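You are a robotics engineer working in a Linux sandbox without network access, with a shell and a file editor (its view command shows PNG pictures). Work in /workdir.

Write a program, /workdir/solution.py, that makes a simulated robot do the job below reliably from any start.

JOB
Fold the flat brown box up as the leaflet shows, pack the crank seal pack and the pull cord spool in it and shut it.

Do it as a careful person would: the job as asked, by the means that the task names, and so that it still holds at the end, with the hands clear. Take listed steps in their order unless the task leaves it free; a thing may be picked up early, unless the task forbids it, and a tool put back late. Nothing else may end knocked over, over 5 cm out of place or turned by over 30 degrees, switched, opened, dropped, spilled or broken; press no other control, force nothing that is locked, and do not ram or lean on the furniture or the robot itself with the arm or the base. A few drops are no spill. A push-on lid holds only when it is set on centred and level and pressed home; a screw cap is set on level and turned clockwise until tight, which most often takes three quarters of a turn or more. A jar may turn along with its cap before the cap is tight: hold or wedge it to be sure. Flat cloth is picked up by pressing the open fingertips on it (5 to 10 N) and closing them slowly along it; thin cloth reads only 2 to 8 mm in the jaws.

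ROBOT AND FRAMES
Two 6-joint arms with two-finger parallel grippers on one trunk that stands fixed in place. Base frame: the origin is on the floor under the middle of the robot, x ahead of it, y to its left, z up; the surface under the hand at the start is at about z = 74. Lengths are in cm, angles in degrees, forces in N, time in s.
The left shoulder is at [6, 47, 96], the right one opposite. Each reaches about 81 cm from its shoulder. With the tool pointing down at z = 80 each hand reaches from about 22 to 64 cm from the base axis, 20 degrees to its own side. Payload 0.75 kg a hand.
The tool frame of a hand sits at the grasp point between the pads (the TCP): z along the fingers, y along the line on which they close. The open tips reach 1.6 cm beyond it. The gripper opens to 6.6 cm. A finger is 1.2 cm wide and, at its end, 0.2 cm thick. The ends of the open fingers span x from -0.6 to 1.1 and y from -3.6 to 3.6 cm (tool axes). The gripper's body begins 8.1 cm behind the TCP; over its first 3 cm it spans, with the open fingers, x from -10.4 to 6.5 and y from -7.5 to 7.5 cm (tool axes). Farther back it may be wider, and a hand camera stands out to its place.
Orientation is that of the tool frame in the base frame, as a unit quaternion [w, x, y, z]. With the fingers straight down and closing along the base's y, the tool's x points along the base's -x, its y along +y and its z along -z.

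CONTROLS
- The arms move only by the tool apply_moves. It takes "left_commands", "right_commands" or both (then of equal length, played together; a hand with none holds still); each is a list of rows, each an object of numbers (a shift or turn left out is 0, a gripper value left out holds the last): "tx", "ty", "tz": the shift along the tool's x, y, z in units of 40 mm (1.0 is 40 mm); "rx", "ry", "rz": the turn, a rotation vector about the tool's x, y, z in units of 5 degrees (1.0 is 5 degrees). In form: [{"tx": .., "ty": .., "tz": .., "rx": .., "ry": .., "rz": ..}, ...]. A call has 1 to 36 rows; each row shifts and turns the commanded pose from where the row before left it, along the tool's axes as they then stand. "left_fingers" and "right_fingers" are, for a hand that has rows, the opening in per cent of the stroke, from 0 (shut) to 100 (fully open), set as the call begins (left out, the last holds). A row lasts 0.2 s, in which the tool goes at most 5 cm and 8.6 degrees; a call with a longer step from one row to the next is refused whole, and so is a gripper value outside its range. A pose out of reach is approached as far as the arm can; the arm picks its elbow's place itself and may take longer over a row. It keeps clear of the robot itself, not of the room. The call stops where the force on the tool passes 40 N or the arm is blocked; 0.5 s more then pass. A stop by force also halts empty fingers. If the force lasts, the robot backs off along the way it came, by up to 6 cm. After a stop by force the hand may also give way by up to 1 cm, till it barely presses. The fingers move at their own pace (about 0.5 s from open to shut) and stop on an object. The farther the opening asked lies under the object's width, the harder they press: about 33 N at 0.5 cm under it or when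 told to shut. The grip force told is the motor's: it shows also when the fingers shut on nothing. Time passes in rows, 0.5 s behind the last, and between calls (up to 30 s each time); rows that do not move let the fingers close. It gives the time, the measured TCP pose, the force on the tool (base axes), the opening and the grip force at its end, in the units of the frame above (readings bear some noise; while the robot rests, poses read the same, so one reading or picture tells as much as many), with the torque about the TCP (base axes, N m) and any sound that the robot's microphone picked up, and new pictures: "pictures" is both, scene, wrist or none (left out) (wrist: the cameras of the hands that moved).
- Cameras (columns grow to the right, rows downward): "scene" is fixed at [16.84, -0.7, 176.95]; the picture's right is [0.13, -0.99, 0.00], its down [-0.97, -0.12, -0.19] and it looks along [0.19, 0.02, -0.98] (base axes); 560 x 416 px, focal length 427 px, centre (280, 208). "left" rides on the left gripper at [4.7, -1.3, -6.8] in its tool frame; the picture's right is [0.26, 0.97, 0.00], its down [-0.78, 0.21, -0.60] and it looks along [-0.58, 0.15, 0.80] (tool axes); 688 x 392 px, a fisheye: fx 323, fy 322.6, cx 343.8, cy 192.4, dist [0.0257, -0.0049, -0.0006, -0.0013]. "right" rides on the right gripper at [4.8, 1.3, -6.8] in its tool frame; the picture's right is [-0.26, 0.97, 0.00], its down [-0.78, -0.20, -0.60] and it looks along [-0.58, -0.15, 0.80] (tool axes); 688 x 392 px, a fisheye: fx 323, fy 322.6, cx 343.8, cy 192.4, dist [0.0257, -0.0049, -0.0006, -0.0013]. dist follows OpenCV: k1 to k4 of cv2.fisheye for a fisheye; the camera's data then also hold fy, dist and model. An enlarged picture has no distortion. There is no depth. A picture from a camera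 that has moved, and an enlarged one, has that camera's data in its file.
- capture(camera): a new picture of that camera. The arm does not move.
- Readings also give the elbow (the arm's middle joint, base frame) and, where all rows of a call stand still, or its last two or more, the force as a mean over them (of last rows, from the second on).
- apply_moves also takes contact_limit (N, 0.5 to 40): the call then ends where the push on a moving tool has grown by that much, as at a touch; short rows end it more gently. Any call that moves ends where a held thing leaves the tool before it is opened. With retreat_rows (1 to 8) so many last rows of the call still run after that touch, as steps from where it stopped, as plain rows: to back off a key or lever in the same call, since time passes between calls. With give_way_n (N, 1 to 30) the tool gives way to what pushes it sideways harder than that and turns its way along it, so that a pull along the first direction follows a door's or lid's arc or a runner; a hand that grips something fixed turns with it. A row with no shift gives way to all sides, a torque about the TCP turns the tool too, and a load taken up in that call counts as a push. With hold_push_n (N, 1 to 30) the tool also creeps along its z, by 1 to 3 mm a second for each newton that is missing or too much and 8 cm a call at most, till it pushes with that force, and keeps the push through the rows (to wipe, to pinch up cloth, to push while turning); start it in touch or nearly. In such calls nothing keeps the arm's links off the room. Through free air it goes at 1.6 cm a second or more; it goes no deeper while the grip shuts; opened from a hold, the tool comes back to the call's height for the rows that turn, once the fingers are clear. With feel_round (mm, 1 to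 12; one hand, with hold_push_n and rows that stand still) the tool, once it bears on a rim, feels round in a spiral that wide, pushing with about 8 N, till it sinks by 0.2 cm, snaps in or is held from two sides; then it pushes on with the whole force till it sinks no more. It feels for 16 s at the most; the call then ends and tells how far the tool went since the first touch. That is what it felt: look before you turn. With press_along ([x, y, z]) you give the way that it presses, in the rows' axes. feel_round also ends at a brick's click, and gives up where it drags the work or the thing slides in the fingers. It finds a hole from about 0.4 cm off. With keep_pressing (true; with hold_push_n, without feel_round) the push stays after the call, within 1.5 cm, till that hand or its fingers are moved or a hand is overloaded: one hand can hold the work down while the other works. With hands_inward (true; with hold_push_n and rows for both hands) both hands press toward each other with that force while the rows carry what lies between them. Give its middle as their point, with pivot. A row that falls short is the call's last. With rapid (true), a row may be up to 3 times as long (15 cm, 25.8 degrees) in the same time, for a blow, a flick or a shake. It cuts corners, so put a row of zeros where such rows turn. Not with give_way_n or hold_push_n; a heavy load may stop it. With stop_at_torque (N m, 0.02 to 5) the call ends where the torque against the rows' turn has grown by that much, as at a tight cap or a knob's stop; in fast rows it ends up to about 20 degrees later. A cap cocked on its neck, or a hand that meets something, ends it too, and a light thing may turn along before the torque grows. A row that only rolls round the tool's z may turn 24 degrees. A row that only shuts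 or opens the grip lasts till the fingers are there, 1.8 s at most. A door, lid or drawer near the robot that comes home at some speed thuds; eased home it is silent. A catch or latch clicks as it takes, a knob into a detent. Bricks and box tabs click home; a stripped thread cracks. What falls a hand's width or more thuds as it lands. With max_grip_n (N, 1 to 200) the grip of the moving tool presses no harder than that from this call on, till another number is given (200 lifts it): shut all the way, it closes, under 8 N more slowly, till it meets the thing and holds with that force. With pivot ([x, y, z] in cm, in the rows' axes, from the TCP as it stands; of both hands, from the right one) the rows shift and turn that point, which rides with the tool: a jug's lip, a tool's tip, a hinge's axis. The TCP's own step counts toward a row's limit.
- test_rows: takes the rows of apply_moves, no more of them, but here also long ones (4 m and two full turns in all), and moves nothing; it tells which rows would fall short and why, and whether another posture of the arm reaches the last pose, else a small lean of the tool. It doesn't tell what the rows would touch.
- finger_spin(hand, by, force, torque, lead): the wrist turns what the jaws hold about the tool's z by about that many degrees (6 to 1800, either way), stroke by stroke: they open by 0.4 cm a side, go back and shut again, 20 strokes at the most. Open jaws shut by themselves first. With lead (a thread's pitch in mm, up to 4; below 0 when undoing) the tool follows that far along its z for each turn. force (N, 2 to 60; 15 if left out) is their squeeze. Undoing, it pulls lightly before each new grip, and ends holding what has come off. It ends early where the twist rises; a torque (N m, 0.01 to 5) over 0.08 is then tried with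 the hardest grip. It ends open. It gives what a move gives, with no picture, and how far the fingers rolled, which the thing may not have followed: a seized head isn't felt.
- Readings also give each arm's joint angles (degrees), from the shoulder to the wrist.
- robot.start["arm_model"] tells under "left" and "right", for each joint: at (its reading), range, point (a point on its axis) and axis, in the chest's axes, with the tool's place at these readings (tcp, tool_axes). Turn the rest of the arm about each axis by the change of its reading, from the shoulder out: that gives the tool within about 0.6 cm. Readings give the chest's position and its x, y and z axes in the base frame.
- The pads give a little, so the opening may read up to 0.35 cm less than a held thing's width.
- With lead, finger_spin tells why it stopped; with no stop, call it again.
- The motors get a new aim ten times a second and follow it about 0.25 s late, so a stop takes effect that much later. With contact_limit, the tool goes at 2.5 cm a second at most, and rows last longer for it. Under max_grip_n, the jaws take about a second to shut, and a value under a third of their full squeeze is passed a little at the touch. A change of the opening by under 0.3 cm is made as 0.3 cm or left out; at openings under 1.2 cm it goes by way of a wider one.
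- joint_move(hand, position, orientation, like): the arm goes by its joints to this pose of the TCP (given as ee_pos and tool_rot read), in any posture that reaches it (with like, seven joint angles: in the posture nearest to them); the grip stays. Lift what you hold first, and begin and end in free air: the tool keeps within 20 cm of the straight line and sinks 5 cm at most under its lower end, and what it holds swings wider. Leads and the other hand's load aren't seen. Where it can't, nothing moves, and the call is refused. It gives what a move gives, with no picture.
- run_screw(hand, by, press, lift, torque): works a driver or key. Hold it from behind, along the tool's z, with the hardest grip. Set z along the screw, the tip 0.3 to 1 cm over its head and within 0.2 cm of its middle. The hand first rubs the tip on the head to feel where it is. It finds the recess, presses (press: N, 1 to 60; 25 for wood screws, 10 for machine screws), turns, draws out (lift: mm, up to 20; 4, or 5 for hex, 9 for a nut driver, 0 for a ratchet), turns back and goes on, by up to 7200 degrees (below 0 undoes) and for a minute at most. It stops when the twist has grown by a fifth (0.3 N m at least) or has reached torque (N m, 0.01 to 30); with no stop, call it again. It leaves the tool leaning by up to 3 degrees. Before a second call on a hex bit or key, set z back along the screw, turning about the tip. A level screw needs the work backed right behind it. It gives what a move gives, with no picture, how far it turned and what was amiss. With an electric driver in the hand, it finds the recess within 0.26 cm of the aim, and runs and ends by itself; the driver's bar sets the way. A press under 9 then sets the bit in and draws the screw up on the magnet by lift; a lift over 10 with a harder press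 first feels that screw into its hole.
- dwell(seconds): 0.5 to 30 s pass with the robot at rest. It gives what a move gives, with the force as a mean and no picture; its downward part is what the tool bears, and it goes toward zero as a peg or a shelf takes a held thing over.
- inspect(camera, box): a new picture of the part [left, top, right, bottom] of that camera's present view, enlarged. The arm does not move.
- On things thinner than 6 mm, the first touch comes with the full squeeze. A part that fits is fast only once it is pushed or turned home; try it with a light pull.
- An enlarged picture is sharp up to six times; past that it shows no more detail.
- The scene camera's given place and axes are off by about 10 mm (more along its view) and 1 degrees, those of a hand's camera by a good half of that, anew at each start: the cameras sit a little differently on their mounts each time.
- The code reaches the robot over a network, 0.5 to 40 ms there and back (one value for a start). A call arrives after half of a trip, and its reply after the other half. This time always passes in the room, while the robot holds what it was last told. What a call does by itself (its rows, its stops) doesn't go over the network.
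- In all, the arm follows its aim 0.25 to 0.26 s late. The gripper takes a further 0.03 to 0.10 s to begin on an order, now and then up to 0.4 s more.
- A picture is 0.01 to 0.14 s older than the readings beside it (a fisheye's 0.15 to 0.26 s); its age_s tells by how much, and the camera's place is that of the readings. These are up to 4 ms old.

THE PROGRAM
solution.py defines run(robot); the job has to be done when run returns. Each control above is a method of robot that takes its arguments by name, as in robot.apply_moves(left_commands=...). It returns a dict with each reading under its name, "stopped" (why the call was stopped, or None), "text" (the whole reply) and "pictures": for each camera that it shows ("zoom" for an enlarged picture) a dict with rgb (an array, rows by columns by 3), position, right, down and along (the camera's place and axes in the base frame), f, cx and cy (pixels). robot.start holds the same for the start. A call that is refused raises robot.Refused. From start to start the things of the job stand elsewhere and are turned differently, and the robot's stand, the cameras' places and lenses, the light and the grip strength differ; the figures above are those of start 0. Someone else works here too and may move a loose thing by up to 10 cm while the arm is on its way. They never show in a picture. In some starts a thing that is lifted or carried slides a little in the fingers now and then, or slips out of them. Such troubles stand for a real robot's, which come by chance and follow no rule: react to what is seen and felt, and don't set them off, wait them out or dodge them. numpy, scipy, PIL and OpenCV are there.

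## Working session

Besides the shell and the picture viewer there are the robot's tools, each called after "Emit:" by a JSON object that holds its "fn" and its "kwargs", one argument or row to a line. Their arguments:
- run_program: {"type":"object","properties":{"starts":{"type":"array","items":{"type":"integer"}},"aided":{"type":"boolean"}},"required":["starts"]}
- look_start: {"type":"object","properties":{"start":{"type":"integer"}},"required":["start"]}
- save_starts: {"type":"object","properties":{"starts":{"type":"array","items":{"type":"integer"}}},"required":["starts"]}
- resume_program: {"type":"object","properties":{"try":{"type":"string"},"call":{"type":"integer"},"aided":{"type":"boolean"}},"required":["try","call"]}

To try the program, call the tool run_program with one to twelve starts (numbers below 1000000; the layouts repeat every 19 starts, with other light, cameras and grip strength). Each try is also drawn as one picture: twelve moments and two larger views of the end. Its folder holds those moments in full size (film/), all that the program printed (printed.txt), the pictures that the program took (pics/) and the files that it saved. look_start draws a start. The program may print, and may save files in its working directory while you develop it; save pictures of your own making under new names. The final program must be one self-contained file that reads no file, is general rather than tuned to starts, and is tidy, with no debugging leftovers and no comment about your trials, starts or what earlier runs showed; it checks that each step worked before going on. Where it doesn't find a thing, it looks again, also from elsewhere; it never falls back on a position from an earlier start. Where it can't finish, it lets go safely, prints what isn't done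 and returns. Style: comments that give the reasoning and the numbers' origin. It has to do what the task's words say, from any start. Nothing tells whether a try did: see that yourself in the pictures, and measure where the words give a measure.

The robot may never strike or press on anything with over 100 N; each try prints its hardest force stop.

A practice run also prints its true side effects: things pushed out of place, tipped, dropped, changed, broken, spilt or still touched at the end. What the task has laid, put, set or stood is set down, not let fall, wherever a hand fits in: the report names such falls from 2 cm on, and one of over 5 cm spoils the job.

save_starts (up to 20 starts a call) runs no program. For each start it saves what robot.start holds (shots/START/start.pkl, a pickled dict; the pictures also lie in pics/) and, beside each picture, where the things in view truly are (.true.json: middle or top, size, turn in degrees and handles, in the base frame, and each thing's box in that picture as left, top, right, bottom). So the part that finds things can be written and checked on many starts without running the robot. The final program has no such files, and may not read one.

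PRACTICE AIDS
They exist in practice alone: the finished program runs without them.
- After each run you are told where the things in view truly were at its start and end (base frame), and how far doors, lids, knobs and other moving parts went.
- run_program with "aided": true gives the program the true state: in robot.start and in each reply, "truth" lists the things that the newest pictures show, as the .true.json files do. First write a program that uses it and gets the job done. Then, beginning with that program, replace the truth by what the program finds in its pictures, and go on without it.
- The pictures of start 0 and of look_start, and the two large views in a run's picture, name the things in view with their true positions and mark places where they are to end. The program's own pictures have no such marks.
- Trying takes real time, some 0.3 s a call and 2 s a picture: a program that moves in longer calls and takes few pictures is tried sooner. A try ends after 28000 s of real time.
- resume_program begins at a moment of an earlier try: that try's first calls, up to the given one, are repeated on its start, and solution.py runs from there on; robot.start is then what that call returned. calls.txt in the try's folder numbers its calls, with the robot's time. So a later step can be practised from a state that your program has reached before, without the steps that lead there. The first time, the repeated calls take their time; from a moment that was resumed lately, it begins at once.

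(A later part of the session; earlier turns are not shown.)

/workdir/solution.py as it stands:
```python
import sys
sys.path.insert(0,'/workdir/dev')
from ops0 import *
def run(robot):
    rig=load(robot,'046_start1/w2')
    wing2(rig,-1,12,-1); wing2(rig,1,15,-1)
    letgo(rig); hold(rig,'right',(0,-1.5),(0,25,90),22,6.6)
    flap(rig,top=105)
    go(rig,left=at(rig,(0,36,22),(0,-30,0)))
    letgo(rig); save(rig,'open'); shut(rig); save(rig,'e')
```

```bash
cd /workdir && cat dev/ops0.py
```

```text
import sys
sys.path.insert(0,'/workdir/src')
import dev
from f_rig import *
def low(al,op,sel):
    Rm=attitude(*al); P=finger_points(op,[0]); W=P@Rm.T; P=P[sel(P,W)]; W=P@Rm.T; return P[W[:,2]<W[:,2].min()+.03].mean(0)
def side(rig,s,ph,al,hh,ah,hp,v=0,N=14,top=137):
    o=low(al,6.6,lambda P,W:(s*W[:,0]>s*W[:,0].mean())&(np.abs(P[:,1])<3.4))
    H=lambda z,f=0: at(rig,(*hp,z),ah,F=(0,0,-f)); m=vec(s,1,1)
    P=lambda u,z,F=(0,0,0): at(rig,(s*u,v,z),al,o,F=m*F)
    def arc(a,N=0,T=0,r=5.77,h=0): return P(8.65+r*cosd(a)+h*sind(a),r*sind(a)+h-h*cosd(a),vec(-cosd(a),0,-sind(a))*N+vec(-sind(a),0,cosd(a))*T)
    go(rig,fingers={ph:6.6},**{ph:P(15.2,9)}); go(rig,fingers={hh:0},**{hh:H(9)})
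    rig.move(2,**{ph:[P(15.2,1.5)],hh:[H(1.5)]},free=True)
    rig.move(.5,**{hh:[H(.3),H(.3,22)],ph:[P(15.2,-.1,(0,0,-4))]})
    rig.move(.35,**{ph:[P(14.4,-.1,(-3,0,-4)),arc(0,N,-3),arc(0,N),arc(8,N,1),arc(16,N,2),arc(24,N,2.5),arc(32,12,3),arc(40,10,3),arc(48,8,3),arc(56,6,3)]}); tr(rig,'up')
    rig.move(.6,**{ph:[P(10.5,4.7,(-4,0,-1))]+[arc(a,0,4.5,4.5,.15) for a in (90,105,120,top)]},wait=15); tr(rig,'top')
    rig.move(.9,**{ph:[arc(a,0,2,4.5,.15) for a in (120,100)]+[P(11.5,4.7),P(11.5,9)]})
    rig.move(2,**{hh:[H(.5),H(9)]}); tr(rig,'off'); settruth(rig)
def drag(rig,place,pl=(0,19),pr=(0,-4)):
    al,ar=(0,-15,0),(0,15,0); S=lambda z,f=0: dict(left=[at(rig,(*pl,z),al,F=(0,0,-f))],right=[at(rig,(*pr,z),ar,F=(0,0,-f))])
    go(rig,fingers={'left':0,'right':0},**{h:p[0] for h,p in S(9).items()})
    rig.move(2,**S(1.5),free=True); rig.move(.5,**S(.3,7))
    a=rig.scene.place.copy(); d=vec(place)-a; st={'left':[],'right':[]}
    for t in np.linspace(0,1,5)[1:]:
        rig.scene.state[PLACE]=a+d*t
        for h,p in S(.3,7).items(): st[h].append((p[0][0],p[0][1]+3*np.r_[unit(d[:2]),0]))
    rig.move(.8,**st); rig.move(.8,**S(.5)); rig.move(2,**S(9)); settruth(rig); tr(rig,'dragged')
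def ang(rig,name):
    if hasattr(builtins,'DRY'): return None
    for t in rig.reply['truth']:
        if t['name'][15:].replace('right ','+').replace('left ','-')==name: return t['now']
import builtins
def side(rig,s,ph,al,hh,ah,hp,a0,v=0,N=14,top=137):
    o=low(al,6.6,lambda P,W:(s*W[:,0]>s*W[:,0].mean())&(np.abs(P[:,1])<3.4))
    H=lambda z,f=0: at(rig,(*hp,z),ah,F=(0,0,-f)); m=vec(s,1,1); nm='+side' if s>0 else '-side'
    P=lambda u,z,F=(0,0,0): at(rig,(s*u,v,z),al,o,F=m*F)
    def arc(a,N=0,T=0,r=5.77,h=0,dz=0): return P(8.65+r*cosd(a)+h*sind(a),r*sind(a)+h-h*cosd(a)-dz,vec(-cosd(a),0,-sind(a))*N+vec(-sind(a),0,cosd(a))*T)
    go(rig,fingers={ph:6.6},**{ph:P(15.2,9)}); go(rig,fingers={hh:0},**{hh:H(9)})
    rig.move(2,**{ph:[P(15.2,1.5)],hh:[H(1.5)]},free=True)
    rig.move(.5,**{hh:[H(.3),H(.3,22)]})
    for k in range(5):
        if a0>=30: break
        a1=20 if a0<3 else 45 if a0<14 else 70; h0=5.77*sind(a0); dz=min(h0+.1,1.8); dn=(0,0,-4 if h0<.3 else 0)
        n=lambda a: N*np.interp(a,(10,70),(1,.35))
        rig.move(.5,**{ph:[P(15.2,h0-dz,dn),P(8.8+5.77*cosd(a0),h0-dz,dn)]})
        rig.move(.35,**{ph:[arc(a0,n(a0),0,dz=dz)]+[arc(a,n(a),min(.2*(a-a0),4),dz=dz) for a in np.linspace(a0,a1,5)[1:]]},wait=8); tr(rig,('up',a1))
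        rig.move(.8,**{ph:[arc(a1*.7,0,0,6.2,dz=dz),P(15.2,1.5)]}); tr(rig,'off'); settruth(rig)
        a0=ang(rig,nm) if ang(rig,nm) is not None else .55*a1
    z=min(5.77*sind(a0)-1.5,4)
    rig.move(.8,**{ph:[P(15.2,z),P(9+5.77*cosd(a0),z)]})
    rig.move(.5,**{ph:[arc(a,2,min(.15*(a-a0),4),dz=1.4,h=.15) for a in np.linspace(a0+8,90,4)]+[arc(a,0,4.5,4.4,.15) for a in (105,120,top)]},wait=18); tr(rig,'top')
    rig.move(.9,**{ph:[arc(a,0,2,4.5,.15) for a in (120,100)]+[P(11.5,4.7),P(11.5,9)]})
    rig.move(2,**{hh:[H(.5),H(9)]}); tr(rig,'off'); settruth(rig)
def setang(rig):
    if hasattr(builtins,'DRY'): return
    for t in rig.reply['truth']:
        if 'now' in t:
            n=t['name'][15:]; s='+' if n.startswith('right') else '-' if n.startswith('left') else ''
            n=n.replace('right ','').replace('left ',''); n={'front wall':'front','wall top':'top','inner wall':'inner','back wall':'back','lid wing':'wing','lid flap':'flap'}.get(n,n)+s
            rig.scene.state[ANGLES.start+CREASES.index(n)]=t['now']
def ear(rig,s,t,hand,flip,lean=16,op=2.3,end=4.0):
    sm='+' if s>0 else '-'; A=rig.scene.angles; a=A['side'+sm]; p,Rs=fold(A)['side'+sm]
    tilt=(90-a)*.4*(s>0); Rm=attitude(-s*tilt,-t*lean,90*flip)
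    def P(h,d,z=3.4): return at(rig,p+Rs@vec(s*(8.65+z),t*(7.32-d),h-op/2),Rm)   # h: B's pad inside the side, d: past the hinge
    go(rig,fingers={hand:op},**{hand:P(-1.9,-4,9)})
    rig.move(1.5,**{hand:[P(-1.9,-4)]},free=True)
    rig.move(.6,**{hand:[P(-.5,-4),P(1,-3.6),P(op-.35,-2.2),P(op-.35,end)]},wait=18); tr(rig,'in')
    rig.move(1,**{hand:[P(op-.35,-2.5),P(op-.35,-2.5,9)]}); tr(rig,'off')
def hold(rig,hand,p,att,f=15):
    H=lambda z,f=0: at(rig,(*p,z),att,F=(0,0,-f))
    go(rig,fingers={hand:0},**{hand:H(10)}); rig.move(2,**{hand:[H(1.5)]},free=True); rig.move(.5,**{hand:[H(.3),H(.3,f)]}); rig.H=(hand,p,att); settruth(rig)
def letgo(rig):
    hand,p,att=rig.H; rig.move(2,**{hand:[at(rig,(*p,.5),att),at(rig,(*p,10),att)]}); settruth(rig); setang(rig)
def grip_pose(rig,A,panel,point,z,y,**ch):
    p,Rp=fold({**A,**ch})[panel]; return at(rig,p+Rp@vec(point),Rp@axes(z,y))
def ear(rig,s,t,hand,top=156):
    sm='+' if s>0 else '-'; A=rig.scene.angles; a=A['side'+sm]; nm=('front ear' if t<0 else 'back ear')+sm; e0=A[nm]; arm=rig.arms[hand]
    best=None
    for flip in (1,-1):
        P=lambda e,a,u=12.4,flip=flip: grip_pose(rig,A,nm,(s*u,t*11.2,0),(-s,0,0),(0,0,flip),**{nm:e,'side'+sm:a})
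        q=[arm.motor_angles(P(e,86)[0]) for e in np.linspace(e0,top,8)]
        if any(x is None for x in q) or np.abs(np.diff(q,axis=0)).max()>60: continue
        c=np.abs(np.array(q)[:,5]).max()
        if best is None or c<best[0]: best=(c,P)
    P=best[1]; a1=a=max(a,84)
    go(rig,fingers={hand:2.6},**{hand:P(e0,a1,17.5)})
    rig.move(1.5,**{hand:[P(e0,(a+a1)/2,15),P(e0,a)]},free=True)
    rig.move(1,**{hand:[P(e0,a)]},fingers={hand:0},wait=2)
    rig.move(.6,**{hand:[P(e,min(86,a+e/3)) for e in np.linspace(e0,top,12)[1:]]},wait=18); tr(rig,'in')
    rig.move(.6,**{hand:[P(e,84) for e in np.linspace(top,92,6)[1:]]})
    rig.move(1,**{hand:[P(92,84)]},fingers={hand:2.4},wait=1)
    rig.move(1.5,**{hand:[P(92,84,17.5)]}); tr(rig,'off')
def thing(rig,name):
    for t in rig.reply.get('truth',[]):
        if t['name']==name: return t
def carry(rig,a,b,roll,roll2=None,lean=8):
    W=lambda p,z,r: ((vec(p[0],p[1],74+z)-attitude(0,lean,r)@TIP,attitude(0,lean,r)),np.zeros(3))
    go(rig,right=W(a,9,roll),fingers={'right':6.6}); rig.move(1.5,right=[W(a,3,roll)],free=True); rig.move(.8,right=[W(a,.4,roll)])
    rig.move(1,right=[W(a,.4,roll)],fingers={'right':0},wait=2); log('GRIP',rig.arms['right'].opening)
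    r2=roll if roll2 is None else roll2; z=b[2] if len(b)>2 else 0
    rig.move(2,right=[W(a,9.5,roll),W(b,9.5,r2),W(b,2+z,r2)]); rig.move(.5,right=[W(b,.35+z,r2)])
    rig.move(1,right=[W(b,.35+z,r2)],fingers={'right':6.6},wait=2); rig.move(2,right=[W(b,11,r2)])
def front_up(rig,lean=40,N=10):
    al=(0,lean,0); o=low(al,6.6,lambda P,W:(W[:,1]<W[:,1].mean())&(np.abs(P[:,1])<3.4)); r=12.12
    P=lambda v,z,F=(0,0,0): at(rig,(0,v,z),al,o,F=F)
    def arc(a,N=0,T=0,r=r,dz=0): return P(-7.65-r*cosd(a)+dz*sind(lean-5),r*sind(a)-dz*cosd(lean-5),vec(0,cosd(a),-sind(a))*N+vec(0,sind(a),cosd(a))*T)
    go(rig,right=P(-21,9),fingers={'right':6.6}); rig.move(2,right=[P(-21,1.5)],free=True)
    rig.move(.5,right=[P(-20.7,-.1,(0,0,-4)),P(-19.8,-.1,(0,3,-4))])
    rig.move(.4,right=[arc(0,N,-2),arc(0,N),arc(7,N,2.5),arc(14,N,2.5),arc(20,N*.8,2.5)],wait=6); tr(rig,'lift')
    rig.move(.8,right=[arc(12,0,0,12.8),P(-21,.4)]); tr(rig,'off'); setang(rig); settruth(rig); a0=max(rig.scene.angles['front'],8)
    dz=min(2,r*sind(a0)*1.1)
    rig.move(.9,right=[arc(a0,0,0,dz=dz)]+[arc(a,2,2.5,dz=dz) for a in np.arange(a0+8,50,8)]+[arc(a,0,3,dz=dz,r=11.6) for a in (58,68,78)]+[P(-7.6,9.5,(0,3,0))],wait=18); tr(rig,'up')
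    rig.move(1.5,right=[arc(a,0,0,dz=dz,r=11.6) for a in (78,60,45)]+[P(-19,6)]); tr(rig,'off'); setang(rig); settruth(rig)
def roll(rig):
    def I(psi,r): 
        t=min(psi,90); return vec(-7.65+.68*sind(t),5.97+.68*cosd(t))+r*vec(sind(psi),cosd(psi))+.15*vec(-cosd(psi),sind(psi))
    def P(p,tilt,op,F=(0,0,0)): return at(rig,(0,*p),(0,tilt,0),(.41,op/2,1.6),F=F)
    T=lambda psi,f: f*vec(0,cosd(psi),-sind(psi))
    a0=rig.scene.angles['front']; W=lambda a,r=10.3: vec(-7.65-r*cosd(a)-.5,r*sind(a))
    rig.move(1.5,right=[P(W(a0-8,14)+(-1,0),35,6.6),P(W(a0-8),35,6.6)])
    rig.move(.7,right=[P(W(a),35,6.6) for a in np.linspace(a0,88,5)]+[P(I(p,4.3),35-p/18,6.6,T(p,6)) for p in (15,30,45,60,75,90)],wait=4); tr(rig,90)
    snap(rig,p=(0,-5,4),w=12)
    for psi,r,tilt in ((110,4.3,20),(128,4.3,8),(146,3.6,0),(162,3.1,-4),(180,3,-6)):
        i=I(psi,r); op=(i[0]+8.1)/cosd(tilt)
        rig.move(.5,right=[P(i,tilt,op,T(psi,3))],fingers={'right':op if psi<180 else 0},wait=3); tr(rig,psi)
    rig.take(rig.robot.dwell(seconds=3)); tr(rig,'held'); snap(rig,p=(0,-5,4),w=12)
    rig.move(.5,right=[P(i+(1,0),0,3)],fingers={'right':3},wait=2); tr(rig,'open')
    rig.move(1.5,right=[P(i+(1,7),0,3)]); tr(rig,'off')
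def need(ok,what=''):
    if not ok and not hasattr(builtins,'DRY'): raise SystemExit('FAILED '+str(what))
def front_up(rig,N=9):
    r=12.12
    def tool(lean):
        al=(0,lean,0); o=low(al,6.6,lambda P,W:(W[:,1]<W[:,1].mean())&(np.abs(P[:,1])<3.4))
        return lambda v,z,F=(0,0,0): at(rig,(0,v,z),al,o,F=F)
    def arc(a,N=0,T=0,r=r,dz=0,lean=16): return tool(lean)(-7.65-r*cosd(a)-dz*sind(lean-5),r*sind(a)-dz*cosd(lean-5),vec(0,cosd(a),-sind(a))*N+vec(0,sind(a),cosd(a))*T)
    P=tool(16)
    go(rig,right=P(-20.6,9),fingers={'right':6.6}); rig.move(2,right=[P(-20.6,1.5)],free=True)
    need(rig.move(.4,right=[P(-20.5,0,(0,0,-3)),P(-19.8,0,(0,2,-3))]))
    need(rig.move(.4,right=[arc(0,N,-2),arc(0,N),arc(7,N,2.5),arc(14,N,2.5),arc(22,N*.8,2.5)],wait=6)); tr(rig,'lift')
    rig.move(.8,right=[arc(12,0,0,12.8),P(-21,.6)]); tr(rig,'off'); setang(rig); settruth(rig); a0=rig.scene.angles['front']; need(a0>5,a0); a0=max(a0,8)
    h=r*sind(a0); P=tool(40)
    rig.move(.9,right=[P(-21,max(h-1.4,.5)),P(-19.2,max(h-1.4,.5))]+[arc(a,0,2.5,r=10.6,lean=40) for a in np.arange(a0+8,80,8)]+[P(-7.6,9.5,(0,3,0))],wait=18); tr(rig,'up')
    rig.move(1.5,right=[arc(a,0,0,r=10.6,lean=40) for a in (78,60,45)]+[P(-19,6)]); tr(rig,'off'); setang(rig); settruth(rig); need(rig.scene.angles['front']>35)
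def front_up(rig,N=15):
    r=12.12
    def tool(lean):
        al=(0,lean,0); o=low(al,6.6,lambda P,W:(W[:,1]<W[:,1].mean())&(np.abs(P[:,1])<3.4))
        return lambda v,z,F=(0,0,0): at(rig,(0,v,z),al,o,F=F)
    def arc(a,N=0,T=0,r=r,dz=0,lean=14): return tool(lean)(-7.65-r*cosd(a),r*sind(a)-dz,vec(0,cosd(a),-sind(a))*N+vec(0,sind(a),cosd(a))*T)
    P=tool(14)
    go(rig,right=P(-20.6,9),fingers={'right':6.6}); rig.move(2,right=[P(-20.6,1.5)],free=True)
    need(rig.move(.4,right=[P(-20.5,0,(0,0,-3)),P(-19.9,0,(0,0,-3))]))
    need(rig.move(.4,right=[arc(0,N,-2)],wait=1)); tr(rig,'press')
    need(rig.move(.25,right=[arc(0,N,0),arc(2,N,1),arc(4,N,2)],wait=1)); tr(rig,'lift0')
    need(rig.move(.4,right=[arc(7,N,2.5),arc(14,N*.9,2.5),arc(22,N*.8,2.5)],wait=6)); tr(rig,'lift')
    rig.move(.8,right=[arc(12,0,0,12.8),P(-21,.6)]); tr(rig,'off'); setang(rig); settruth(rig); a0=rig.scene.angles['front']; need(a0>5,a0); a0=max(a0,8)
    h=r*sind(a0); P=tool(40)
    rig.move(.9,right=[P(-21,max(h-1.4,.5)),P(-19.2,max(h-1.4,.5))]+[arc(a,0,2.5,r=10.6,lean=40) for a in np.arange(a0+8,80,8)]+[P(-7.6,9.5,(0,3,0))],wait=18); tr(rig,'up')
    rig.move(1.5,right=[arc(a,0,0,r=10.6,lean=40) for a in (78,60,45)]+[P(-19,6)]); tr(rig,'off'); setang(rig); settruth(rig); need(rig.scene.angles['front']>35)
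def front_push(rig):
    al=(0,40,0); o=low(al,6.6,lambda P,W:(W[:,1]<W[:,1].mean())&(np.abs(P[:,1])<3.4))
    P=lambda v,z,F=(0,0,0): at(rig,(0,v,z),al,o,F=F)
    arc=lambda a,r,T=2.5: P(-7.65-r*cosd(a),r*sind(a),vec(0,sind(a),cosd(a))*T)
    rig.move(1.5,right=[P(-21,2.5)],free=True)
    need(rig.move(.5,right=[P(-20.8,.55),P(-18.8,.55)])); tr(rig,'under')
    need(rig.move(.8,right=[arc(8,10.6),arc(16,10),arc(30,9.5)])); tr(rig,30)
    need(rig.move(.9,right=[arc(a,9.5) for a in (45,60,75,90,97)],wait=15)); tr(rig,'up')
    rig.move(1.5,right=[arc(a,9.5,0) for a in (78,60,45)]+[P(-19,6)]); tr(rig,'off'); setang(rig); settruth(rig); need(rig.scene.angles['front']>35)
def overfold(rig,s,ph,al,hh,ah,hp,top=152,v=0):
    o=low(al,6.6,lambda P,W:(s*W[:,0]>s*W[:,0].mean())&(np.abs(P[:,1])<3.4))
    H=lambda z,f=0: at(rig,(*hp,z),ah,F=(0,0,-f)); m=vec(s,1,1)
    P=lambda u,z,F=(0,0,0): at(rig,(s*u,v,z),al,o,F=m*F)
    def arc(a,T=0,r=4.5,h=.15): return P(8.65+r*cosd(a)+h*sind(a),r*sind(a)+h-h*cosd(a),vec(-sind(a),0,cosd(a))*T)
    go(rig,fingers={ph:6.6},**{ph:P(11.5,9)}); go(rig,fingers={hh:0},**{hh:H(9)})
    rig.move(2,**{ph:[P(11.5,4.5)],hh:[H(1.5)]},free=True)
    rig.move(.5,**{hh:[H(.3),H(.3,15)]})
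    rig.move(.6,**{ph:[arc(a,T) for a,T in ((80,0),(100,2),(120,4),(135,6),(145,9),(top,10))]},wait=4); tr(rig,'top')
    rig.take(rig.robot.dwell(seconds=3)); tr(rig,'held')
    rig.move(.9,**{ph:[arc(a,2) for a in (135,120,100)]+[P(11.5,4.7),P(11.5,9)]})
    rig.move(2,**{hh:[H(.5),H(9)]}); tr(rig,'off'); settruth(rig); setang(rig)
def front_pry(rig,N=13,r=6.2,a1=50):
    al=(0,14,0); o=low(al,6.6,lambda P,W:(W[:,1]<W[:,1].mean())&(np.abs(P[:,1])<3.4))
    P=lambda v,z,F=(0,0,0): at(rig,(0,v,z),al,o,F=F)
    arc=lambda a,N,T: P(-19.77+r-r*cosd(a),r*sind(a),vec(0,cosd(a),-sind(a))*N+vec(0,sind(a),cosd(a))*T)
    go(rig,right=P(-20.8,9),fingers={'right':6.6}); rig.move(2,right=[P(-20.8,1.5)],free=True)
    need(rig.move(.4,right=[P(-20.5,0,(0,0,-3)),P(-19.9,0,(0,0,-3))]))
    need(rig.move(.4,right=[arc(0,N,-2)]+[arc(a,N*np.interp(a,(20,70),(1,.5)),min(a*.15,3)) for a in np.linspace(0,a1,6)],wait=8)); tr(rig,'lift')
    rig.move(.8,right=[P(-21,3)]); tr(rig,'off'); settruth(rig); setang(rig); need(rig.scene.angles['top']>3)
def roll(rig,up=.1):
    def I(psi,r): 
        t=psi/2; return vec(-7.65+.68*sind(t),5.97+.68*cosd(t))+r*vec(sind(psi),cosd(psi))+.15*vec(-cosd(psi),sind(psi))+vec(0,up)
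    def P(p,tilt,op,F=(0,0,0)): return at(rig,(0,*p),(0,tilt,0),(.41,op/2,1.6),F=F)
    T=lambda psi,f: f*vec(0,cosd(psi),-sind(psi))
    a0=rig.scene.angles['front']; W=lambda a,r=10.3: vec(-7.65-r*cosd(a)-.5,r*sind(a))
    rig.move(1.5,right=[P(W(a0-8,14)+(-1,0),35,6.6),P(W(a0-8),35,6.6)])
    rig.move(.7,right=[P(W(a),35,6.6) for a in np.linspace(a0,88,5)]+[P(I(p,4.6),35-p/18,6.6,T(p,4)) for p in (15,30,45,60,75,90)],wait=2); tr(rig,90)
    for psi,r,tilt in ((110,4.6,20),(128,4.6,8),(146,4.6,0),(162,4.4,-4),(180,4.2,-2)):
        i=I(psi,r); op=(i[0]+8.1)/cosd(tilt)
        rig.move(.5,right=[P(i,tilt,op,T(psi,3))],fingers={'right':op if psi<180 else 0},wait=1); tr(rig,psi)
< truncated lines 201-209 >
...]},free=True); rig.move(1,**{hand:[P(13.6)]},fingers={hand:0},wait=2)
    rig.scene.state[PLACE]=place; rig.move(1,3,**{hand:[P(13.6)]},wait=1); rig.move(1,**{hand:[P(13.6)]},fingers={hand:3},wait=2)
    rig.move(2,**{hand:[P(20)]}); settruth(rig); tr(rig,'slid')
def ear(rig,s,t,hand,top=156):
    sm='+' if s>0 else '-'; A=rig.scene.angles; a=A['side'+sm]; nm=('front ear' if t<0 else 'back ear')+sm; e0=max(A[nm],2); arm=rig.arms[hand]
    best=None
    for flip in (1,-1):
        P=lambda e,a,u=12.4,flip=flip: grip_pose(rig,A,nm,(s*u,t*11.2,0),(-s,0,0),(0,0,flip),**{nm:e,'side'+sm:a})
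        q=[arm.motor_angles(P(e,87)[0]) for e in np.linspace(e0,top,8)]
        if any(x is None for x in q) or np.abs(np.diff(q,axis=0)).max()>60: continue
        c=np.abs(np.array(q)[:,5]).max()
        if best is None or c<best[0]: best=(c,P)
    P=best[1]
    go(rig,fingers={hand:5.4},**{hand:P(e0,a,17.5)})
    rig.move(1.5,**{hand:[P(e0,a)]},free=True)
    rig.move(1,**{hand:[P(e0,a)]},fingers={hand:0},wait=2)
    rig.move(.6,**{hand:[P(e,87) for e in np.linspace(e0,top,12)[1:]]},wait=18); tr(rig,'in')
    rig.move(.6,**{hand:[P(e,87) for e in np.linspace(top,88,6)[1:]]})
    rig.move(1,**{hand:[P(88,87)]},fingers={hand:2.4},wait=1)
    rig.move(1.5,**{hand:[P(88,87,17.5)]}); tr(rig,'off')
def pry(rig,hand,t,edge,r,N=11,a1=50,lean=14):
    al=(0,-t*lean,0); o=low(al,6.6,lambda P,W:(t*W[:,1]>t*W[:,1].mean())&(np.abs(P[:,1])<3.4)); m=vec(1,-t,1)
    P=lambda v,z,F=(0,0,0): at(rig,(0,t*(edge-v),z),al,o,F=m*F)
    arc=lambda a,N,T: P(r-r*cosd(a),r*sind(a),vec(0,cosd(a),-sind(a))*N+vec(0,sind(a),cosd(a))*T)
    go(rig,fingers={hand:6.6},**{hand:P(-1,9)}); rig.move(2,**{hand:[P(-.4,1.2)]},free=True)
    need(rig.move(.4,**{hand:[P(-.4,0,(0,0,-2))]})); need(rig.move(.4,**{hand:[arc(0,N,-2)]}))
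    need(rig.move(.4,**{hand:[arc(0,N,0),arc(10,N,1.5),arc(15,N,2)]})); tr(rig,'lift0')
    need(rig.move(.4,**{hand:[arc(a,N*np.interp(a,(30,70),(1,.5)),2) for a in np.linspace(15,a1,5)[1:]]},wait=8)); tr(rig,'lift')
    rig.move(.8,**{hand:[P(-1.2,3)]}); tr(rig,'off'); settruth(rig); setang(rig)
def pry(rig,hand,t,edge,r,N=14,strokes=((19,14),(50,8)),lean=14):
    al=(0,-t*lean,0); o=low(al,6.6,lambda P,W:(t*W[:,1]>t*W[:,1].mean())&(np.abs(P[:,1])<3.4)); m=vec(1,-t,1)
    P=lambda v,z,F=(0,0,0): at(rig,(0,t*(edge-v),z),al,o,F=m*F)
    arc=lambda a,N,T: P(r-r*cosd(a),r*sind(a),vec(0,cosd(a),-sind(a))*N+vec(0,sind(a),cosd(a))*T)
    go(rig,fingers={hand:6.6},**{hand:P(-1,9)}); rig.move(2,**{hand:[P(-.4,1.2)]},free=True)
    for a1,wait in strokes:
        need(rig.move(.4,**{hand:[P(-.4,0,(0,0,-2))]})); need(rig.move(.4,**{hand:[arc(0,N,-3)]})); tr(rig,'press')
        need(rig.move(.4,**{hand:[arc(a,N*np.interp(a,(30,70),(1,.5)),min(a*.15,2)) for a in np.linspace(0,a1,5)]},wait=wait)); tr(rig,'lift')
        rig.move(.5,**{hand:[arc(a1*.6,N*.6,0),arc(a1*.3,0,0),P(-.6,r*sind(a1*.3))]}); tr(rig,'off'); settruth(rig); setang(rig)
def pry(rig,hand,t,edge,r,N=12,strokes=((50,8),),lean=14,dn=7,done=lambda A:True):
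    al=(0,-t*lean,0); o=low(al,6.6,lambda P,W:(t*W[:,1]>t*W[:,1].mean())&(np.abs(P[:,1])<3.4)); m=vec(1,-t,1)
    P=lambda v,z,F=(0,0,0): at(rig,(0,t*(edge-v),z),al,o,F=m*F)
    arc=lambda a,N,T: P(r-r*cosd(a),r*sind(a),vec(0,cosd(a),-sind(a))*N+vec(0,sind(a),cosd(a))*T)
    go(rig,fingers={hand:6.6},**{hand:P(-1,9)}); rig.move(2,**{hand:[P(-.4,1.2)]},free=True)
    for a1,wait in strokes:
        need(rig.move(.4,**{hand:[P(-.4,0,(0,0,-2))]})); need(rig.move(.4,**{hand:[arc(0,N,-dn)]})); tr(rig,'press')
        need(rig.move(.4,**{hand:[arc(a,N*np.interp(a,(30,70),(1,.5)),min(a*.15,2)) for a in np.linspace(0,a1,5)]},wait=wait)); tr(rig,'lift')
        rig.move(.5,**{hand:[arc(a1*.6,N*.6,0),arc(a1*.3,0,0),P(-.6,r*sind(a1*.3))]}); tr(rig,'off'); settruth(rig); setang(rig)
        if done(rig.scene.angles): break
def back_push(rig):
    al=(0,-35,0); o=low(al,6.6,lambda P,W:(W[:,1]>W[:,1].mean())&(np.abs(P[:,1])<3.4))
    P=lambda v,z,F=(0,0,0): at(rig,(0,v,z),al,o,F=F)
    arc=lambda a,r,T=1: P(7.65+r*cosd(a),r*sind(a),vec(0,-sind(a),cosd(a))*T)
    rig.move(1.5,left=[P(34,2.5)],free=True)
    need(rig.move(.5,left=[P(33.6,.55),P(31.8,.55)])); tr(rig,'under')
    need(rig.move(1,left=[arc(5,23.5),arc(12,22.5),arc(30,21.8)])); tr(rig,30)
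    need(rig.move(1.5,left=[arc(a,21.5) for a in (45,60,75,88,100)],wait=15)); tr(rig,'up')
    rig.move(2,left=[arc(a,21.5,0) for a in (80,60,45)]+[arc(42,27,0)]); tr(rig,'off'); setang(rig); settruth(rig)
def roll(rig,up=.1):
    def I(psi,r): 
        t=psi/2; return vec(-7.65+.68*sind(t),5.97+.68*cosd(t))+r*vec(sind(psi),cosd(psi))+.15*vec(-cosd(psi),sind(psi))+vec(0,up)
    def P(p,tilt,op,F=(0,0,0)): return at(rig,(0,*p),(0,tilt,0),(.41,op/2,1.6),F=F)
    T=lambda psi,f: f*vec(0,cosd(psi),-sind(psi))
    a0=rig.scene.angles['front']; W=lambda a,r=10.3: vec(-7.65-r*cosd(a)-.5,r*sind(a))
    rig.move(1.5,right=[P(W(a0-8,14)+(-1,0),35,6.6),P(W(a0-8),35,6.6)])
    rig.move(.7,right=[P(W(a),35,6.6) for a in np.linspace(a0,88,5)]+[P(I(p,4.6),35-p/18,6.6,T(p,4)) for p in (15,30,45,60,75,90)],wait=2); tr(rig,90)
    for psi,r,tilt in ((110,4.6,20),(128,4.6,8),(146,4.6,0),(162,4.4,-2)):
        i=I(psi,r); op=(i[0]+8.1)/cosd(tilt)
        rig.move(.5,right=[P(i,tilt,op,T(psi,3))],fingers={'right':op},wait=1); tr(rig,psi)
    save(rig,'pre')
    Q=lambda z,f=0: at(rig,(0,-7.33,z),(0,0,0),F=(0,0,-f))
    rig.move(.5,right=[Q(1.9)],fingers={'right':0},wait=2); tr(rig,'pinch')
    for z,f in ((1.6,6),(1.3,12),(1.1,20)):
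        rig.move(.3,right=[Q(z,f)],wait=1); tr(rig,('down',f))
    rig.move(.5,right=[Q(1.4)],fingers={'right':3},wait=2); tr(rig,'open')
    rig.move(1.5,right=[Q(9)]); tr(rig,'off')
def wing_grip(rig,A,s,e,tilt,flip,back=0,**ch):
    nm='wing'+'+-'[s<0]; z=vec(-s*sind(tilt),-cosd(tilt),0)
    return grip_pose(rig,A,nm,vec(s*12.2,24.0,0)-back*z,z,(0,0,flip),**{nm:e},**ch)
def wing_pinch(rig,A,s,e,tilt,flip,back=0,rho=3.4,v=23.3,**ch):
    g=(180-e)/2; b=vec(-s*cosd(g),0,sind(g)); y=vec(s*sind(g),0,cosd(g))*flip; z=vec(0,-cosd(tilt),0)+b*sind(tilt)
    R=axes(z,y); x=max((-.08,.9),key=lambda x:(R@vec(x,0,0))@b)
    p=vec(s*8.2,v,0)+b*(rho*cosd(g)-.15*sind(g)-back)-R@vec(x,0,1.6)
    return grip_pose(rig,A,'lid',p,z,y,**ch),2*(rho*sind(g)+.15*cosd(g))
def flap_grip(rig,A,e,tilt,flip,back=0,u=0,**ch):
    z=vec(sind(tilt),-cosd(tilt),0)
    return grip_pose(rig,A,'flap',vec(u,32.0,0)-back*z,z,(0,0,flip),flap=e,**ch)
def check(rig,hand,seq,skip=(),other=None):
    out=[]; a=rig.arms[hand]; B=box_pose(rig.scene.place); q=None
    for P,op,A in seq:
        q=a.motor_angles(P[0],q)
        if q is None: return None
        b=arm_balls(a,q,op); g=card_gaps((b[:,:3]-B[0])@B[1],A)
        gb={k:(v-b[:,3])[(b[:,3]>0) if k in skip else slice(None)].min() for k,v in g.items()}; k=min(gb,key=gb.get)
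        out.append((q,k,gb[k],plate_gap(b),(b[:,2]-b[:,3]).min()-TABLE,ball_gap(b,other) if other is not None else 99))
    Q=np.round([o[0] for o in out]).astype(int); w=min(out,key=lambda o:o[2])
    return 'q3>%d q4 %s q5 %s q6 %s gap %s %.1f pl %.1f tb %.1f oth %.1f'%(Q[:,2].min(),Q[:,3],Q[:,4],Q[:,5],w[1],w[2],min(o[3] for o in out),min(o[4] for o in out),min(o[5] for o in out))
def slide_front(rig,place):
    Q=lambda z: at(rig,(0,-7.33,z),(0,0,0))
    go(rig,right=Q(9),fingers={'right':3}); rig.move(1.5,right=[Q(3.5)],free=True); rig.move(1,right=[Q(3.5)],fingers={'right':0},wait=2)
    rig.scene.state[PLACE]=place; rig.move(1,3,right=[Q(3.5)],wait=1); rig.move(1,right=[Q(3.5)],fingers={'right':3},wait=2)
    rig.move(2,right=[Q(10)]); settruth(rig); tr(rig,'slid')
def wing(rig,s,t1,f1,t2,f2,top=115,end=158):
    nm='wing'+'+-'[s<0]; A=rig.scene.angles; G=lambda e,back=0: wing_grip(rig,A,s,e,t1,f1,back); e0=A[nm]
    go(rig,left=G(e0,7),fingers={'left':4}); rig.move(1.5,left=[G(e0)],free=True); rig.move(1,left=[G(e0)],fingers={'left':0},wait=2); tr(rig,'gripped')
    rig.move(.8,left=[G(e) for e in np.linspace(e0,top,9)[1:]],wait=12); tr(rig,'in')
    rig.move(.8,left=[G(e) for e in np.linspace(top,68,4)[1:]]); rig.move(1,left=[G(68)],fingers={'left':3},wait=1); rig.move(2,left=[G(68,8)]); tr(rig,'off'); settruth(rig); setang(rig)
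    A=rig.scene.angles; e0=A[nm] if A[nm]>10 else 65; P=lambda e,back=0,v=23.3: wing_pinch(rig,A,s,e,t2,f2,back,v=v)
    go(rig,left=P(e0,4,28)[0],fingers={'left':6.6}); rig.move(1.5,left=[P(e0,4)[0],P(e0)[0]],free=True); tr(rig,'ready')
    for e in np.linspace(e0,end,5)[1:]: rig.move(.8,left=[P(e)[0]],fingers={'left':P(e)[1]},wait=1 if e<end else 16); tr(rig,round(e))
    rig.move(1,left=[P(110)[0]],fingers={'left':6.6}); rig.move(1.5,left=[P(100,3)[0],P(100,4,29)[0]]); tr(rig,'off'); settruth(rig); setang(rig)
def hold(rig,hand,p,att,f=15,op=0):
    H=lambda z,f=0: at(rig,(*p,z),att,F=(0,0,-f))
    go(rig,fingers={hand:op},**{hand:H(10)}); rig.move(2,**{hand:[H(1.5)]},free=True); rig.move(.5,**{hand:[H(.3),H(.3,f)]}); rig.H=(hand,p,att); settruth(rig)
def wing(rig,s,t1,f1,t2,f2,top=120,end=156):
    nm='wing'+'+-'[s<0]; A=rig.scene.angles; G=lambda e,back=0: wing_grip(rig,A,s,e,t1,f1,back); e0=A[nm]
    go(rig,left=G(e0,7),fingers={'left':4}); rig.move(1.5,left=[G(e0)],free=True); rig.move(1,left=[G(e0)],fingers={'left':0},wait=2); tr(rig,'gripped')
    rig.move(.8,left=[G(e) for e in np.linspace(e0,top,9)[1:]],wait=14); tr(rig,'in')
    rig.move(.8,left=[G(e) for e in np.linspace(top,68,4)[1:]]); rig.move(1,left=[G(68)],fingers={'left':3},wait=1); rig.move(2,left=[G(68,8)]); tr(rig,'off'); settruth(rig); rig.scene.expect(nm,66,5); setang(rig)
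    A=rig.scene.angles; e0=A[nm]; P=lambda e,back=0,v=23.3: wing_pinch(rig,A,s,e,t2,f2,back,v=v,rho=4.1)
    e0=90
    go(rig,left=P(e0,4,28)[0],fingers={'left':6.6}); rig.move(1.2,left=[P(e0,4)[0],P(e0,1)[0]],free=True); rig.move(.6,left=[P(e0)[0]]); tr(rig,'ready')
    for e in np.linspace(e0,end,5)[1:]: rig.move(.8,left=[P(e)[0]],fingers={'left':P(e)[1]},wait=1 if e<end else 16); tr(rig,round(e))
    rig.move(1,left=[P(110)[0]],fingers={'left':6.6}); rig.move(1.5,left=[P(100,3)[0],P(100,4,29)[0]]); tr(rig,'off'); settruth(rig); rig.scene.expect(nm,90,5); setang(rig)
def flap(rig,tilt=25,flip=-1,top=110):
    A=rig.scene.angles; G=lambda e,back=0: flap_grip(rig,A,e,tilt,flip,back); e0=A['flap']; r=.6*top-4
    go(rig,left=G(e0,6),fingers={'left':4}); rig.move(1.5,left=[G(e0)],free=True); rig.move(1,left=[G(e0)],fingers={'left':0},wait=2); tr(rig,'gripped')
    rig.move(.8,left=[G(e) for e in np.linspace(e0,top,9)[1:]],wait=14); tr(rig,'in')
    rig.move(.8,left=[G(e) for e in np.linspace(top,r,4)[1:]]); rig.move(1,left=[G(r)],fingers={'left':3},wait=1); rig.move(2,left=[G(r,8)]); tr(rig,'off'); settruth(rig); rig.scene.expect('flap',r,5); setang(rig)
def shut(rig,lean=48):
    A=rig.scene.angles; al=(0,-lean,0); o=(.41,-3.43,1.6); ar=(0,50,90)
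    L=lambda p,F=(0,0,0): at(rig,(0,*p),al,o,F=F)
    Rr=lambda p,F=(0,0,0): at(rig,(0,*p),ar,F=F)
    up=lambda a,r: vec(7.65,.15)+r*vec(cosd(a),sind(a))+.15*vec(sind(a),-cosd(a))
    lid=lambda ph,h: vec(7.65,5.94)+h*vec(-cosd(ph),sind(ph))+.2*vec(sind(ph),cosd(ph))
    def fl(ph,f,rho=3.2,out=.25): return lid(ph,14.31)-.2*vec(sind(ph),cosd(ph))+rho*vec(-cosd(ph-f),sind(ph-f))+out*vec(sind(ph-f),cosd(ph-f))
    go(rig,right=Rr((-11,7)),fingers={'right':0}); rig.move(1,right=[Rr((-8.2,4.3))],free=True)
    a0=A['back']+A['lid']*.7
    go(rig,left=L(up(a0-14,24)),fingers={'left':6.6}); rig.move(1.2,left=[L(up(a0-12,18))],free=True); tr(rig,'under')
    rig.move(1.2,left=[L(up(a,r)) for a,r in ((a0,18),(55,17),(70,14.5),(82,12),(90,10.7))]); tr(rig,'up')
    for phs in ((75,60),(52,),(46,),(40,)): rig.move(.4,left=[L(lid(p,4.9)) for p in phs]); tr(rig,phs)
    snap(rig,p=(0,0,6),w=16); save(rig,'half')
    f0=A['flap']
    rig.move(1.5,right=[Rr((-12,8)),Rr(fl(40,f0,out=2)+(-1,0))]); tr(rig,'ready')
    Lp=lambda ph: L((3.4,lid(ph,4.3/cosd(ph))[1]))
    for ph,f in ((40,f0),(39,75),(37,90),(33,106),(26,106),(20,106),(16,104)):
        rig.move(.5,right=[Rr(fl(ph,f))],left=[Lp(ph)]); tr(rig,(ph,f))
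    rig.move(1,right=[Rr((-12,9))]); tr(rig,'away')
    for ph in (8,0): rig.move(.3,left=[Lp(ph)]); tr(rig,ph)
    P=lambda z,f=0: at(rig,(0,-5.5,z),(0,25,90),F=(0,0,-f))
    rig.move(1,right=[P(10),P(7)]); rig.move(.4,right=[P(6.1,10)],wait=10); tr(rig,'pressed')
    rig.move(1,left=[L((6,10)),L((10,16))]); tr(rig,'left off')
    rig.move(1,right=[P(6.2),P(12)]); tr(rig,'off'); rig.take(rig.robot.dwell(seconds=10)); snap(rig,p=(0,0,6),w=16)
def wing2(rig,s,t2,f2,e0=100,end=166):
    nm='wing'+'+-'[s<0]; A=rig.scene.angles; P=lambda e,back=0,v=23.3: wing_pinch(rig,A,s,e,t2,f2,back,v=v,rho=4.1)
    go(rig,left=P(e0,4,28)[0],fingers={'left':6.6}); rig.move(1.2,left=[P(e0,4)[0],P(e0,1)[0]],free=True); rig.move(.6,left=[P(e0)[0]]); tr(rig,'ready')
    for e in np.linspace(e0,end,4)[1:]: rig.move(.8,left=[P(e)[0]],fingers={'left':P(e)[1]},wait=1 if e<end else 16); tr(rig,round(e))
    rig.move(1,left=[P(110)[0]],fingers={'left':6.6}); rig.move(1.5,left=[P(100,3)[0],P(100,4,29)[0]]); tr(rig,'off'); settruth(rig); rig.scene.expect(nm,90,5); setang(rig)
def shut(rig,lean=48):
    A=rig.scene.angles; al=(0,-lean,0); o=(.41,-3.43,1.6); ar=(0,50,90)
    L=lambda p,F=(0,0,0): at(rig,(0,*p),al,o,F=F)
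    Rr=lambda p,F=(0,0,0): at(rig,(0,*p),ar,F=F)
    up=lambda a,r: vec(7.65,.15)+r*vec(cosd(a),sind(a))+.15*vec(sind(a),-cosd(a))
    lid=lambda ph,h: vec(7.65,5.94)+h*vec(-cosd(ph),sind(ph))+.15*vec(sind(ph),cosd(ph))
    def fl(ph,f,rho=3.2,out=.25): return lid(ph,14.31)-.15*vec(sind(ph),cosd(ph))+rho*vec(-cosd(ph-f),sind(ph-f))+out*vec(sind(ph-f),cosd(ph-f))
    N=lambda ph,f=6: -f*vec(0,sind(ph),cosd(ph))
    go(rig,right=Rr((-11,7)),fingers={'right':0}); rig.move(1,right=[Rr((-8.0,4.3))],free=True)
    a0=A['back']+A['lid']*.7
    go(rig,left=L(up(a0-14,24)),fingers={'left':6.6}); rig.move(1.2,left=[L(up(a0-12,18))],free=True); tr(rig,'under')
    rig.move(1.2,left=[L(up(a,r)) for a,r in ((a0,18),(55,17),(70,14.5),(82,12),(90,10.7))]); tr(rig,'up')
    for phs in ((75,60),(50,40),(34,28)): rig.move(.4,left=[L(lid(p,4.9),N(p)) for p in phs]); tr(rig,phs)
    snap(rig,p=(0,0,6),w=16); save(rig,'half')
    f0=A['flap']
    rig.move(1.5,right=[Rr((-12,6)),Rr(fl(28,f0,out=2)+(-3,0)),Rr(fl(28,f0,out=1.5))]); tr(rig,'ready')
    Lp=lambda ph,f=6: L((3.35,lid(ph,4.3/cosd(ph))[1]),N(ph,f))
    for ph,f in ((28,f0),(28,75),(28,90),(27,108),(23,108),(19,108),(16,104)):
        rig.move(.5,right=[Rr(fl(ph,f),(0,3*(f>80),0))],left=[Lp(ph)]); tr(rig,(ph,f))
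    rig.move(1,right=[Rr((-12,9))]); tr(rig,'away')
    for ph in (8,0): rig.move(.3,left=[Lp(ph,12)]); tr(rig,ph)
    P=lambda z,f=0: at(rig,(0,-5.5,z),(0,25,90),F=(0,0,-f))
    rig.move(1,right=[P(10),P(7)]); rig.move(.4,right=[P(6.1,10)],wait=10); tr(rig,'pressed'); save(rig,'pressed')
    rig.move(1,left=[L((6,10)),L((10,16))]); tr(rig,'left off')
    rig.move(1,right=[P(6.2),P(12)]); tr(rig,'off'); rig.take(rig.robot.dwell(seconds=10)); snap(rig,p=(0,0,6),w=16)
```

```bash
cd /workdir && sed -n 198,211p dev/ops0.py; for r in 026 028 036 037 039 042 044 045 046 048; do echo "== $r"; sed -n '/def run/,$p' runs/${r}_start1/solution.py; done
```

```text
    for psi,r,tilt in ((110,4.6,20),(128,4.6,8),(146,4.6,0),(162,4.4,-4),(180,4.2,-2)):
        i=I(psi,r); op=(i[0]+8.1)/cosd(tilt)
        rig.move(.5,right=[P(i,tilt,op,T(psi,3))],fingers={'right':op if psi<180 else 0},wait=1); tr(rig,psi)
    for k in range(2):
        rig.take(rig.robot.dwell(seconds=2)); tr(rig,('held',rig.arms['right'].opening,rig.reply.get('sound')))
    snap(rig,p=(0,-5,4),w=12)
    rig.move(.5,right=[P(i+(1,0),0,3)],fingers={'right':3},wait=2); tr(rig,'open')
    rig.move(1.5,right=[P(i+(1,7),0,3)]); tr(rig,'off')
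def slide(rig,hand,s,place,lean,flip=1,v=0):
    nm='side+' if s>0 else 'side-'; A=rig.scene.angles
    P=lambda u: grip_pose(rig,A,nm,(s*u,v,0),(-s*cosd(lean),sind(lean),0),(0,0,flip))
    go(rig,fingers={hand:3},**{hand:P(19)}); rig.move(1.5,**{hand:[P(13.6)]},free=True); rig.move(1,**{hand:[P(13.6)]},fingers={hand:0},wait=2)
    rig.scene.state[PLACE]=place; rig.move(1,3,**{hand:[P(13.6)]},wait=1); rig.move(1,**{hand:[P(13.6)]},fingers={hand:3},wait=2)
    rig.move(2,**{hand:[P(20)]}); settruth(rig); tr(rig,'slid')
== 026
def run(robot):
    rig=load(robot,'007_start1/cal')
    side(rig,1,'left',(-12,-20,-90),'right',(10,30,0),(-3.5,-2),0,v=1.5)
    drag(rig,(39,6,10))
    side(rig,-1,'right',(10,15,90),'left',(-5,-35,0),(3.5,2),0,v=-1.5)
    snap(rig); save(rig,'e')
== 028
def run(robot):
    rig=load(robot,'027_start1/e'); rig.scene.expect('side+',77,1); rig.scene.expect('side-',77.6,1)
    go(rig,left=at(rig,(0,19,12),(0,-15,0)))
    drag(rig,(33,3.5,0)); setang(rig)
    hold(rig,'left',(0,15),(0,-25,0))
    ear(rig,1,-1,'right'); ear(rig,-1,-1,'right'); letgo(rig)
    hold(rig,'right',(0,-15),(0,25,0))
    ear(rig,1,1,'left'); ear(rig,-1,1,'left'); letgo(rig)
    snap(rig); save(rig,'e')
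== 036
def run(robot):
    rig=load(robot,'035_start1/sides')
    go(rig,left=at(rig,(0,18,14),(0,-25,0)))
    slide(rig,'right',-1,(32.5,2,0),20,v=-2)
    go(rig,right=at(rig,(0,-12,14),(0,25,0)))
    hold(rig,'left',(0,15),(0,-25,0))
    ear(rig,1,-1,'right'); ear(rig,-1,-1,'right'); letgo(rig)
    hold(rig,'right',(0,-15),(0,25,0))
    ear(rig,1,1,'left'); ear(rig,-1,1,'left'); letgo(rig); save(rig,'ears')
    go(rig,right=at(rig,(0,-20,12),(0,25,0)))
    hold(rig,'left',(0,4.5),(0,-40,0),20)
    front_pry(rig); front_push(rig); save(rig,'up')
    if hasattr(builtins,'DRY'): rig.scene.expect('front',52,1)
    roll(rig); letgo(rig)
    snap(rig); save(rig,'e')
== 037
def run(robot):
    rig=load(robot,'036_start1/ears')
    go(rig,right=at(rig,(0,-20,12),(0,25,0)))
    hold(rig,'left',(0,4.5),(0,-40,0),20); save(rig,'hold')
    go(rig,right=at(rig,(0,-18,9),(0,14,0)),fingers={'right':6.6})
    trial(rig); trial(rig,pause=True); trial(rig,gap=.35,slide=False); trial(rig,gap=.35,slide=False,N=8); trial(rig,gap=.6,slide=False,N=10,pause=True)
    trial(rig,gap=.4,slide=False,N=10,lean=6); trial(rig,gap=.4,slide=False,N=10,lean=25)
    trial(rig,gap=.4,slide=False,N=10,lean=3,op=0); trial(rig,gap=.4,slide=False,N=10,lean=12,op=0); trial(rig,gap=.4,slide=False,N=6,lean=3,op=0)
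    trial(rig,gap=.4,slide=False,N=10,z0=-.2); trial(rig,gap=.4,slide=False,N=10,z0=.2)
== 039
def run(robot):
    rig=load(robot,'037_start1/hold')
    pry(rig,'right',-1,19.77,6.2); need(rig.scene.angles['top']>3)
    front_push(rig); save(rig,'up')
    if hasattr(builtins,'DRY'): rig.scene.expect('front',52,1)
    roll(rig); letgo(rig)
    snap(rig); save(rig,'e')
== 042
def run(robot):
    rig=load(robot,'039_start1/up')
    roll(rig); save(rig,'e')
== 044
def run(robot):
    rig=load(robot,'042_start1/pre')
    Q=lambda z,f=0: at(rig,(0,-7.33,z),(0,0,0),F=(0,0,-f))
    rig.move(.12,right=[Q(2.1),Q(2.7)],fingers={'right':0},wait=3); tr(rig,'pinch')
    rig.move(.5,right=[Q(2.7)],fingers={'right':0},wait=3,max_grip_n=13); tr(rig,('soft',rig.reply['right_finger_force']))
    for z,f in ((2.5,5),(2.3,10),(2.1,14),(1.8,16)):
        rig.move(.3,right=[Q(z,f)],wait=1); tr(rig,('down',f,rig.reply['right_finger_force']))
    z=rig.tip('right')[2]-.1
    rig.move(.5,right=[Q(z)]); tr(rig,'relax')
    rig.move(.5,right=[Q(z)],fingers={'right':3},wait=2,max_grip_n=200); tr(rig,'open')
    rig.move(1.5,right=[Q(9)]); tr(rig,'off')
    H=lambda z,f=0: at(rig,(0,-7.1,z),(0,0,0),F=(0,0,-f))
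    rig.move(1,right=[H(7)],fingers={'right':0},wait=2)
    for f in (4,9,15): rig.move(.4,right=[H(6.15,f)],wait=2); tr(rig,('top',f))
    rig.move(1,right=[H(10)]); tr(rig,'off'); save(rig,'front')
== 045
def run(robot):
    rig=load(robot,'044_start1/front'); setang(rig)
    go(rig,left=at(rig,(0,25,12),(0,-20,0)))
    H=lambda z,f=0: at(rig,(0,-7.1,z),(0,0,0),F=(0,0,-f))
    rig.move(1,right=[H(7)]); rig.move(.4,right=[H(6.1,24)],wait=6); tr(rig,'top'); rig.move(1,right=[H(6.2),H(9)])
    slide_front(rig,(37.5,2,0))
    hold(rig,'right',(0,-1),(0,15,0),20)
    pry(rig,'left',1,32.67,5.5,N=10,strokes=[(45,4)]*3,done=lambda A:A['flap']>5); need(rig.scene.angles['flap']>5)
    back_push(rig); save(rig,'back')
    if hasattr(builtins,'DRY'): rig.scene.state[ANGLES.start+CREASES.index('back')]=38
    wing(rig,1,25,-1,20,-1); save(rig,'w1')
    wing(rig,-1,15,-1,15,-1); snap(rig,p=(0,12,6)); save(rig,'e')
== 046
def run(robot):
    rig=load(robot,'045_start1/back')
    letgo(rig); hold(rig,'right',(0,1),(0,20,90),26,6.6)
    wing(rig,1,30,-1,15,-1); save(rig,'w1')
    wing(rig,-1,15,-1,12,-1); snap(rig,p=(0,12,6)); save(rig,'w2')
    letgo(rig); hold(rig,'right',(0,-1.5),(0,25,90),22,6.6)
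    flap(rig); snap(rig,p=(0,12,6)); save(rig,'e')
== 048
def run(robot):
    rig=load(robot,'046_start1/w2')
    wing2(rig,-1,12,-1); wing2(rig,1,15,-1)
    letgo(rig); hold(rig,'right',(0,-1.5),(0,25,90),22,6.6)
    flap(rig,top=105)
    go(rig,left=at(rig,(0,36,22),(0,-30,0)))
    letgo(rig); save(rig,'open'); shut(rig); save(rig,'e')
```

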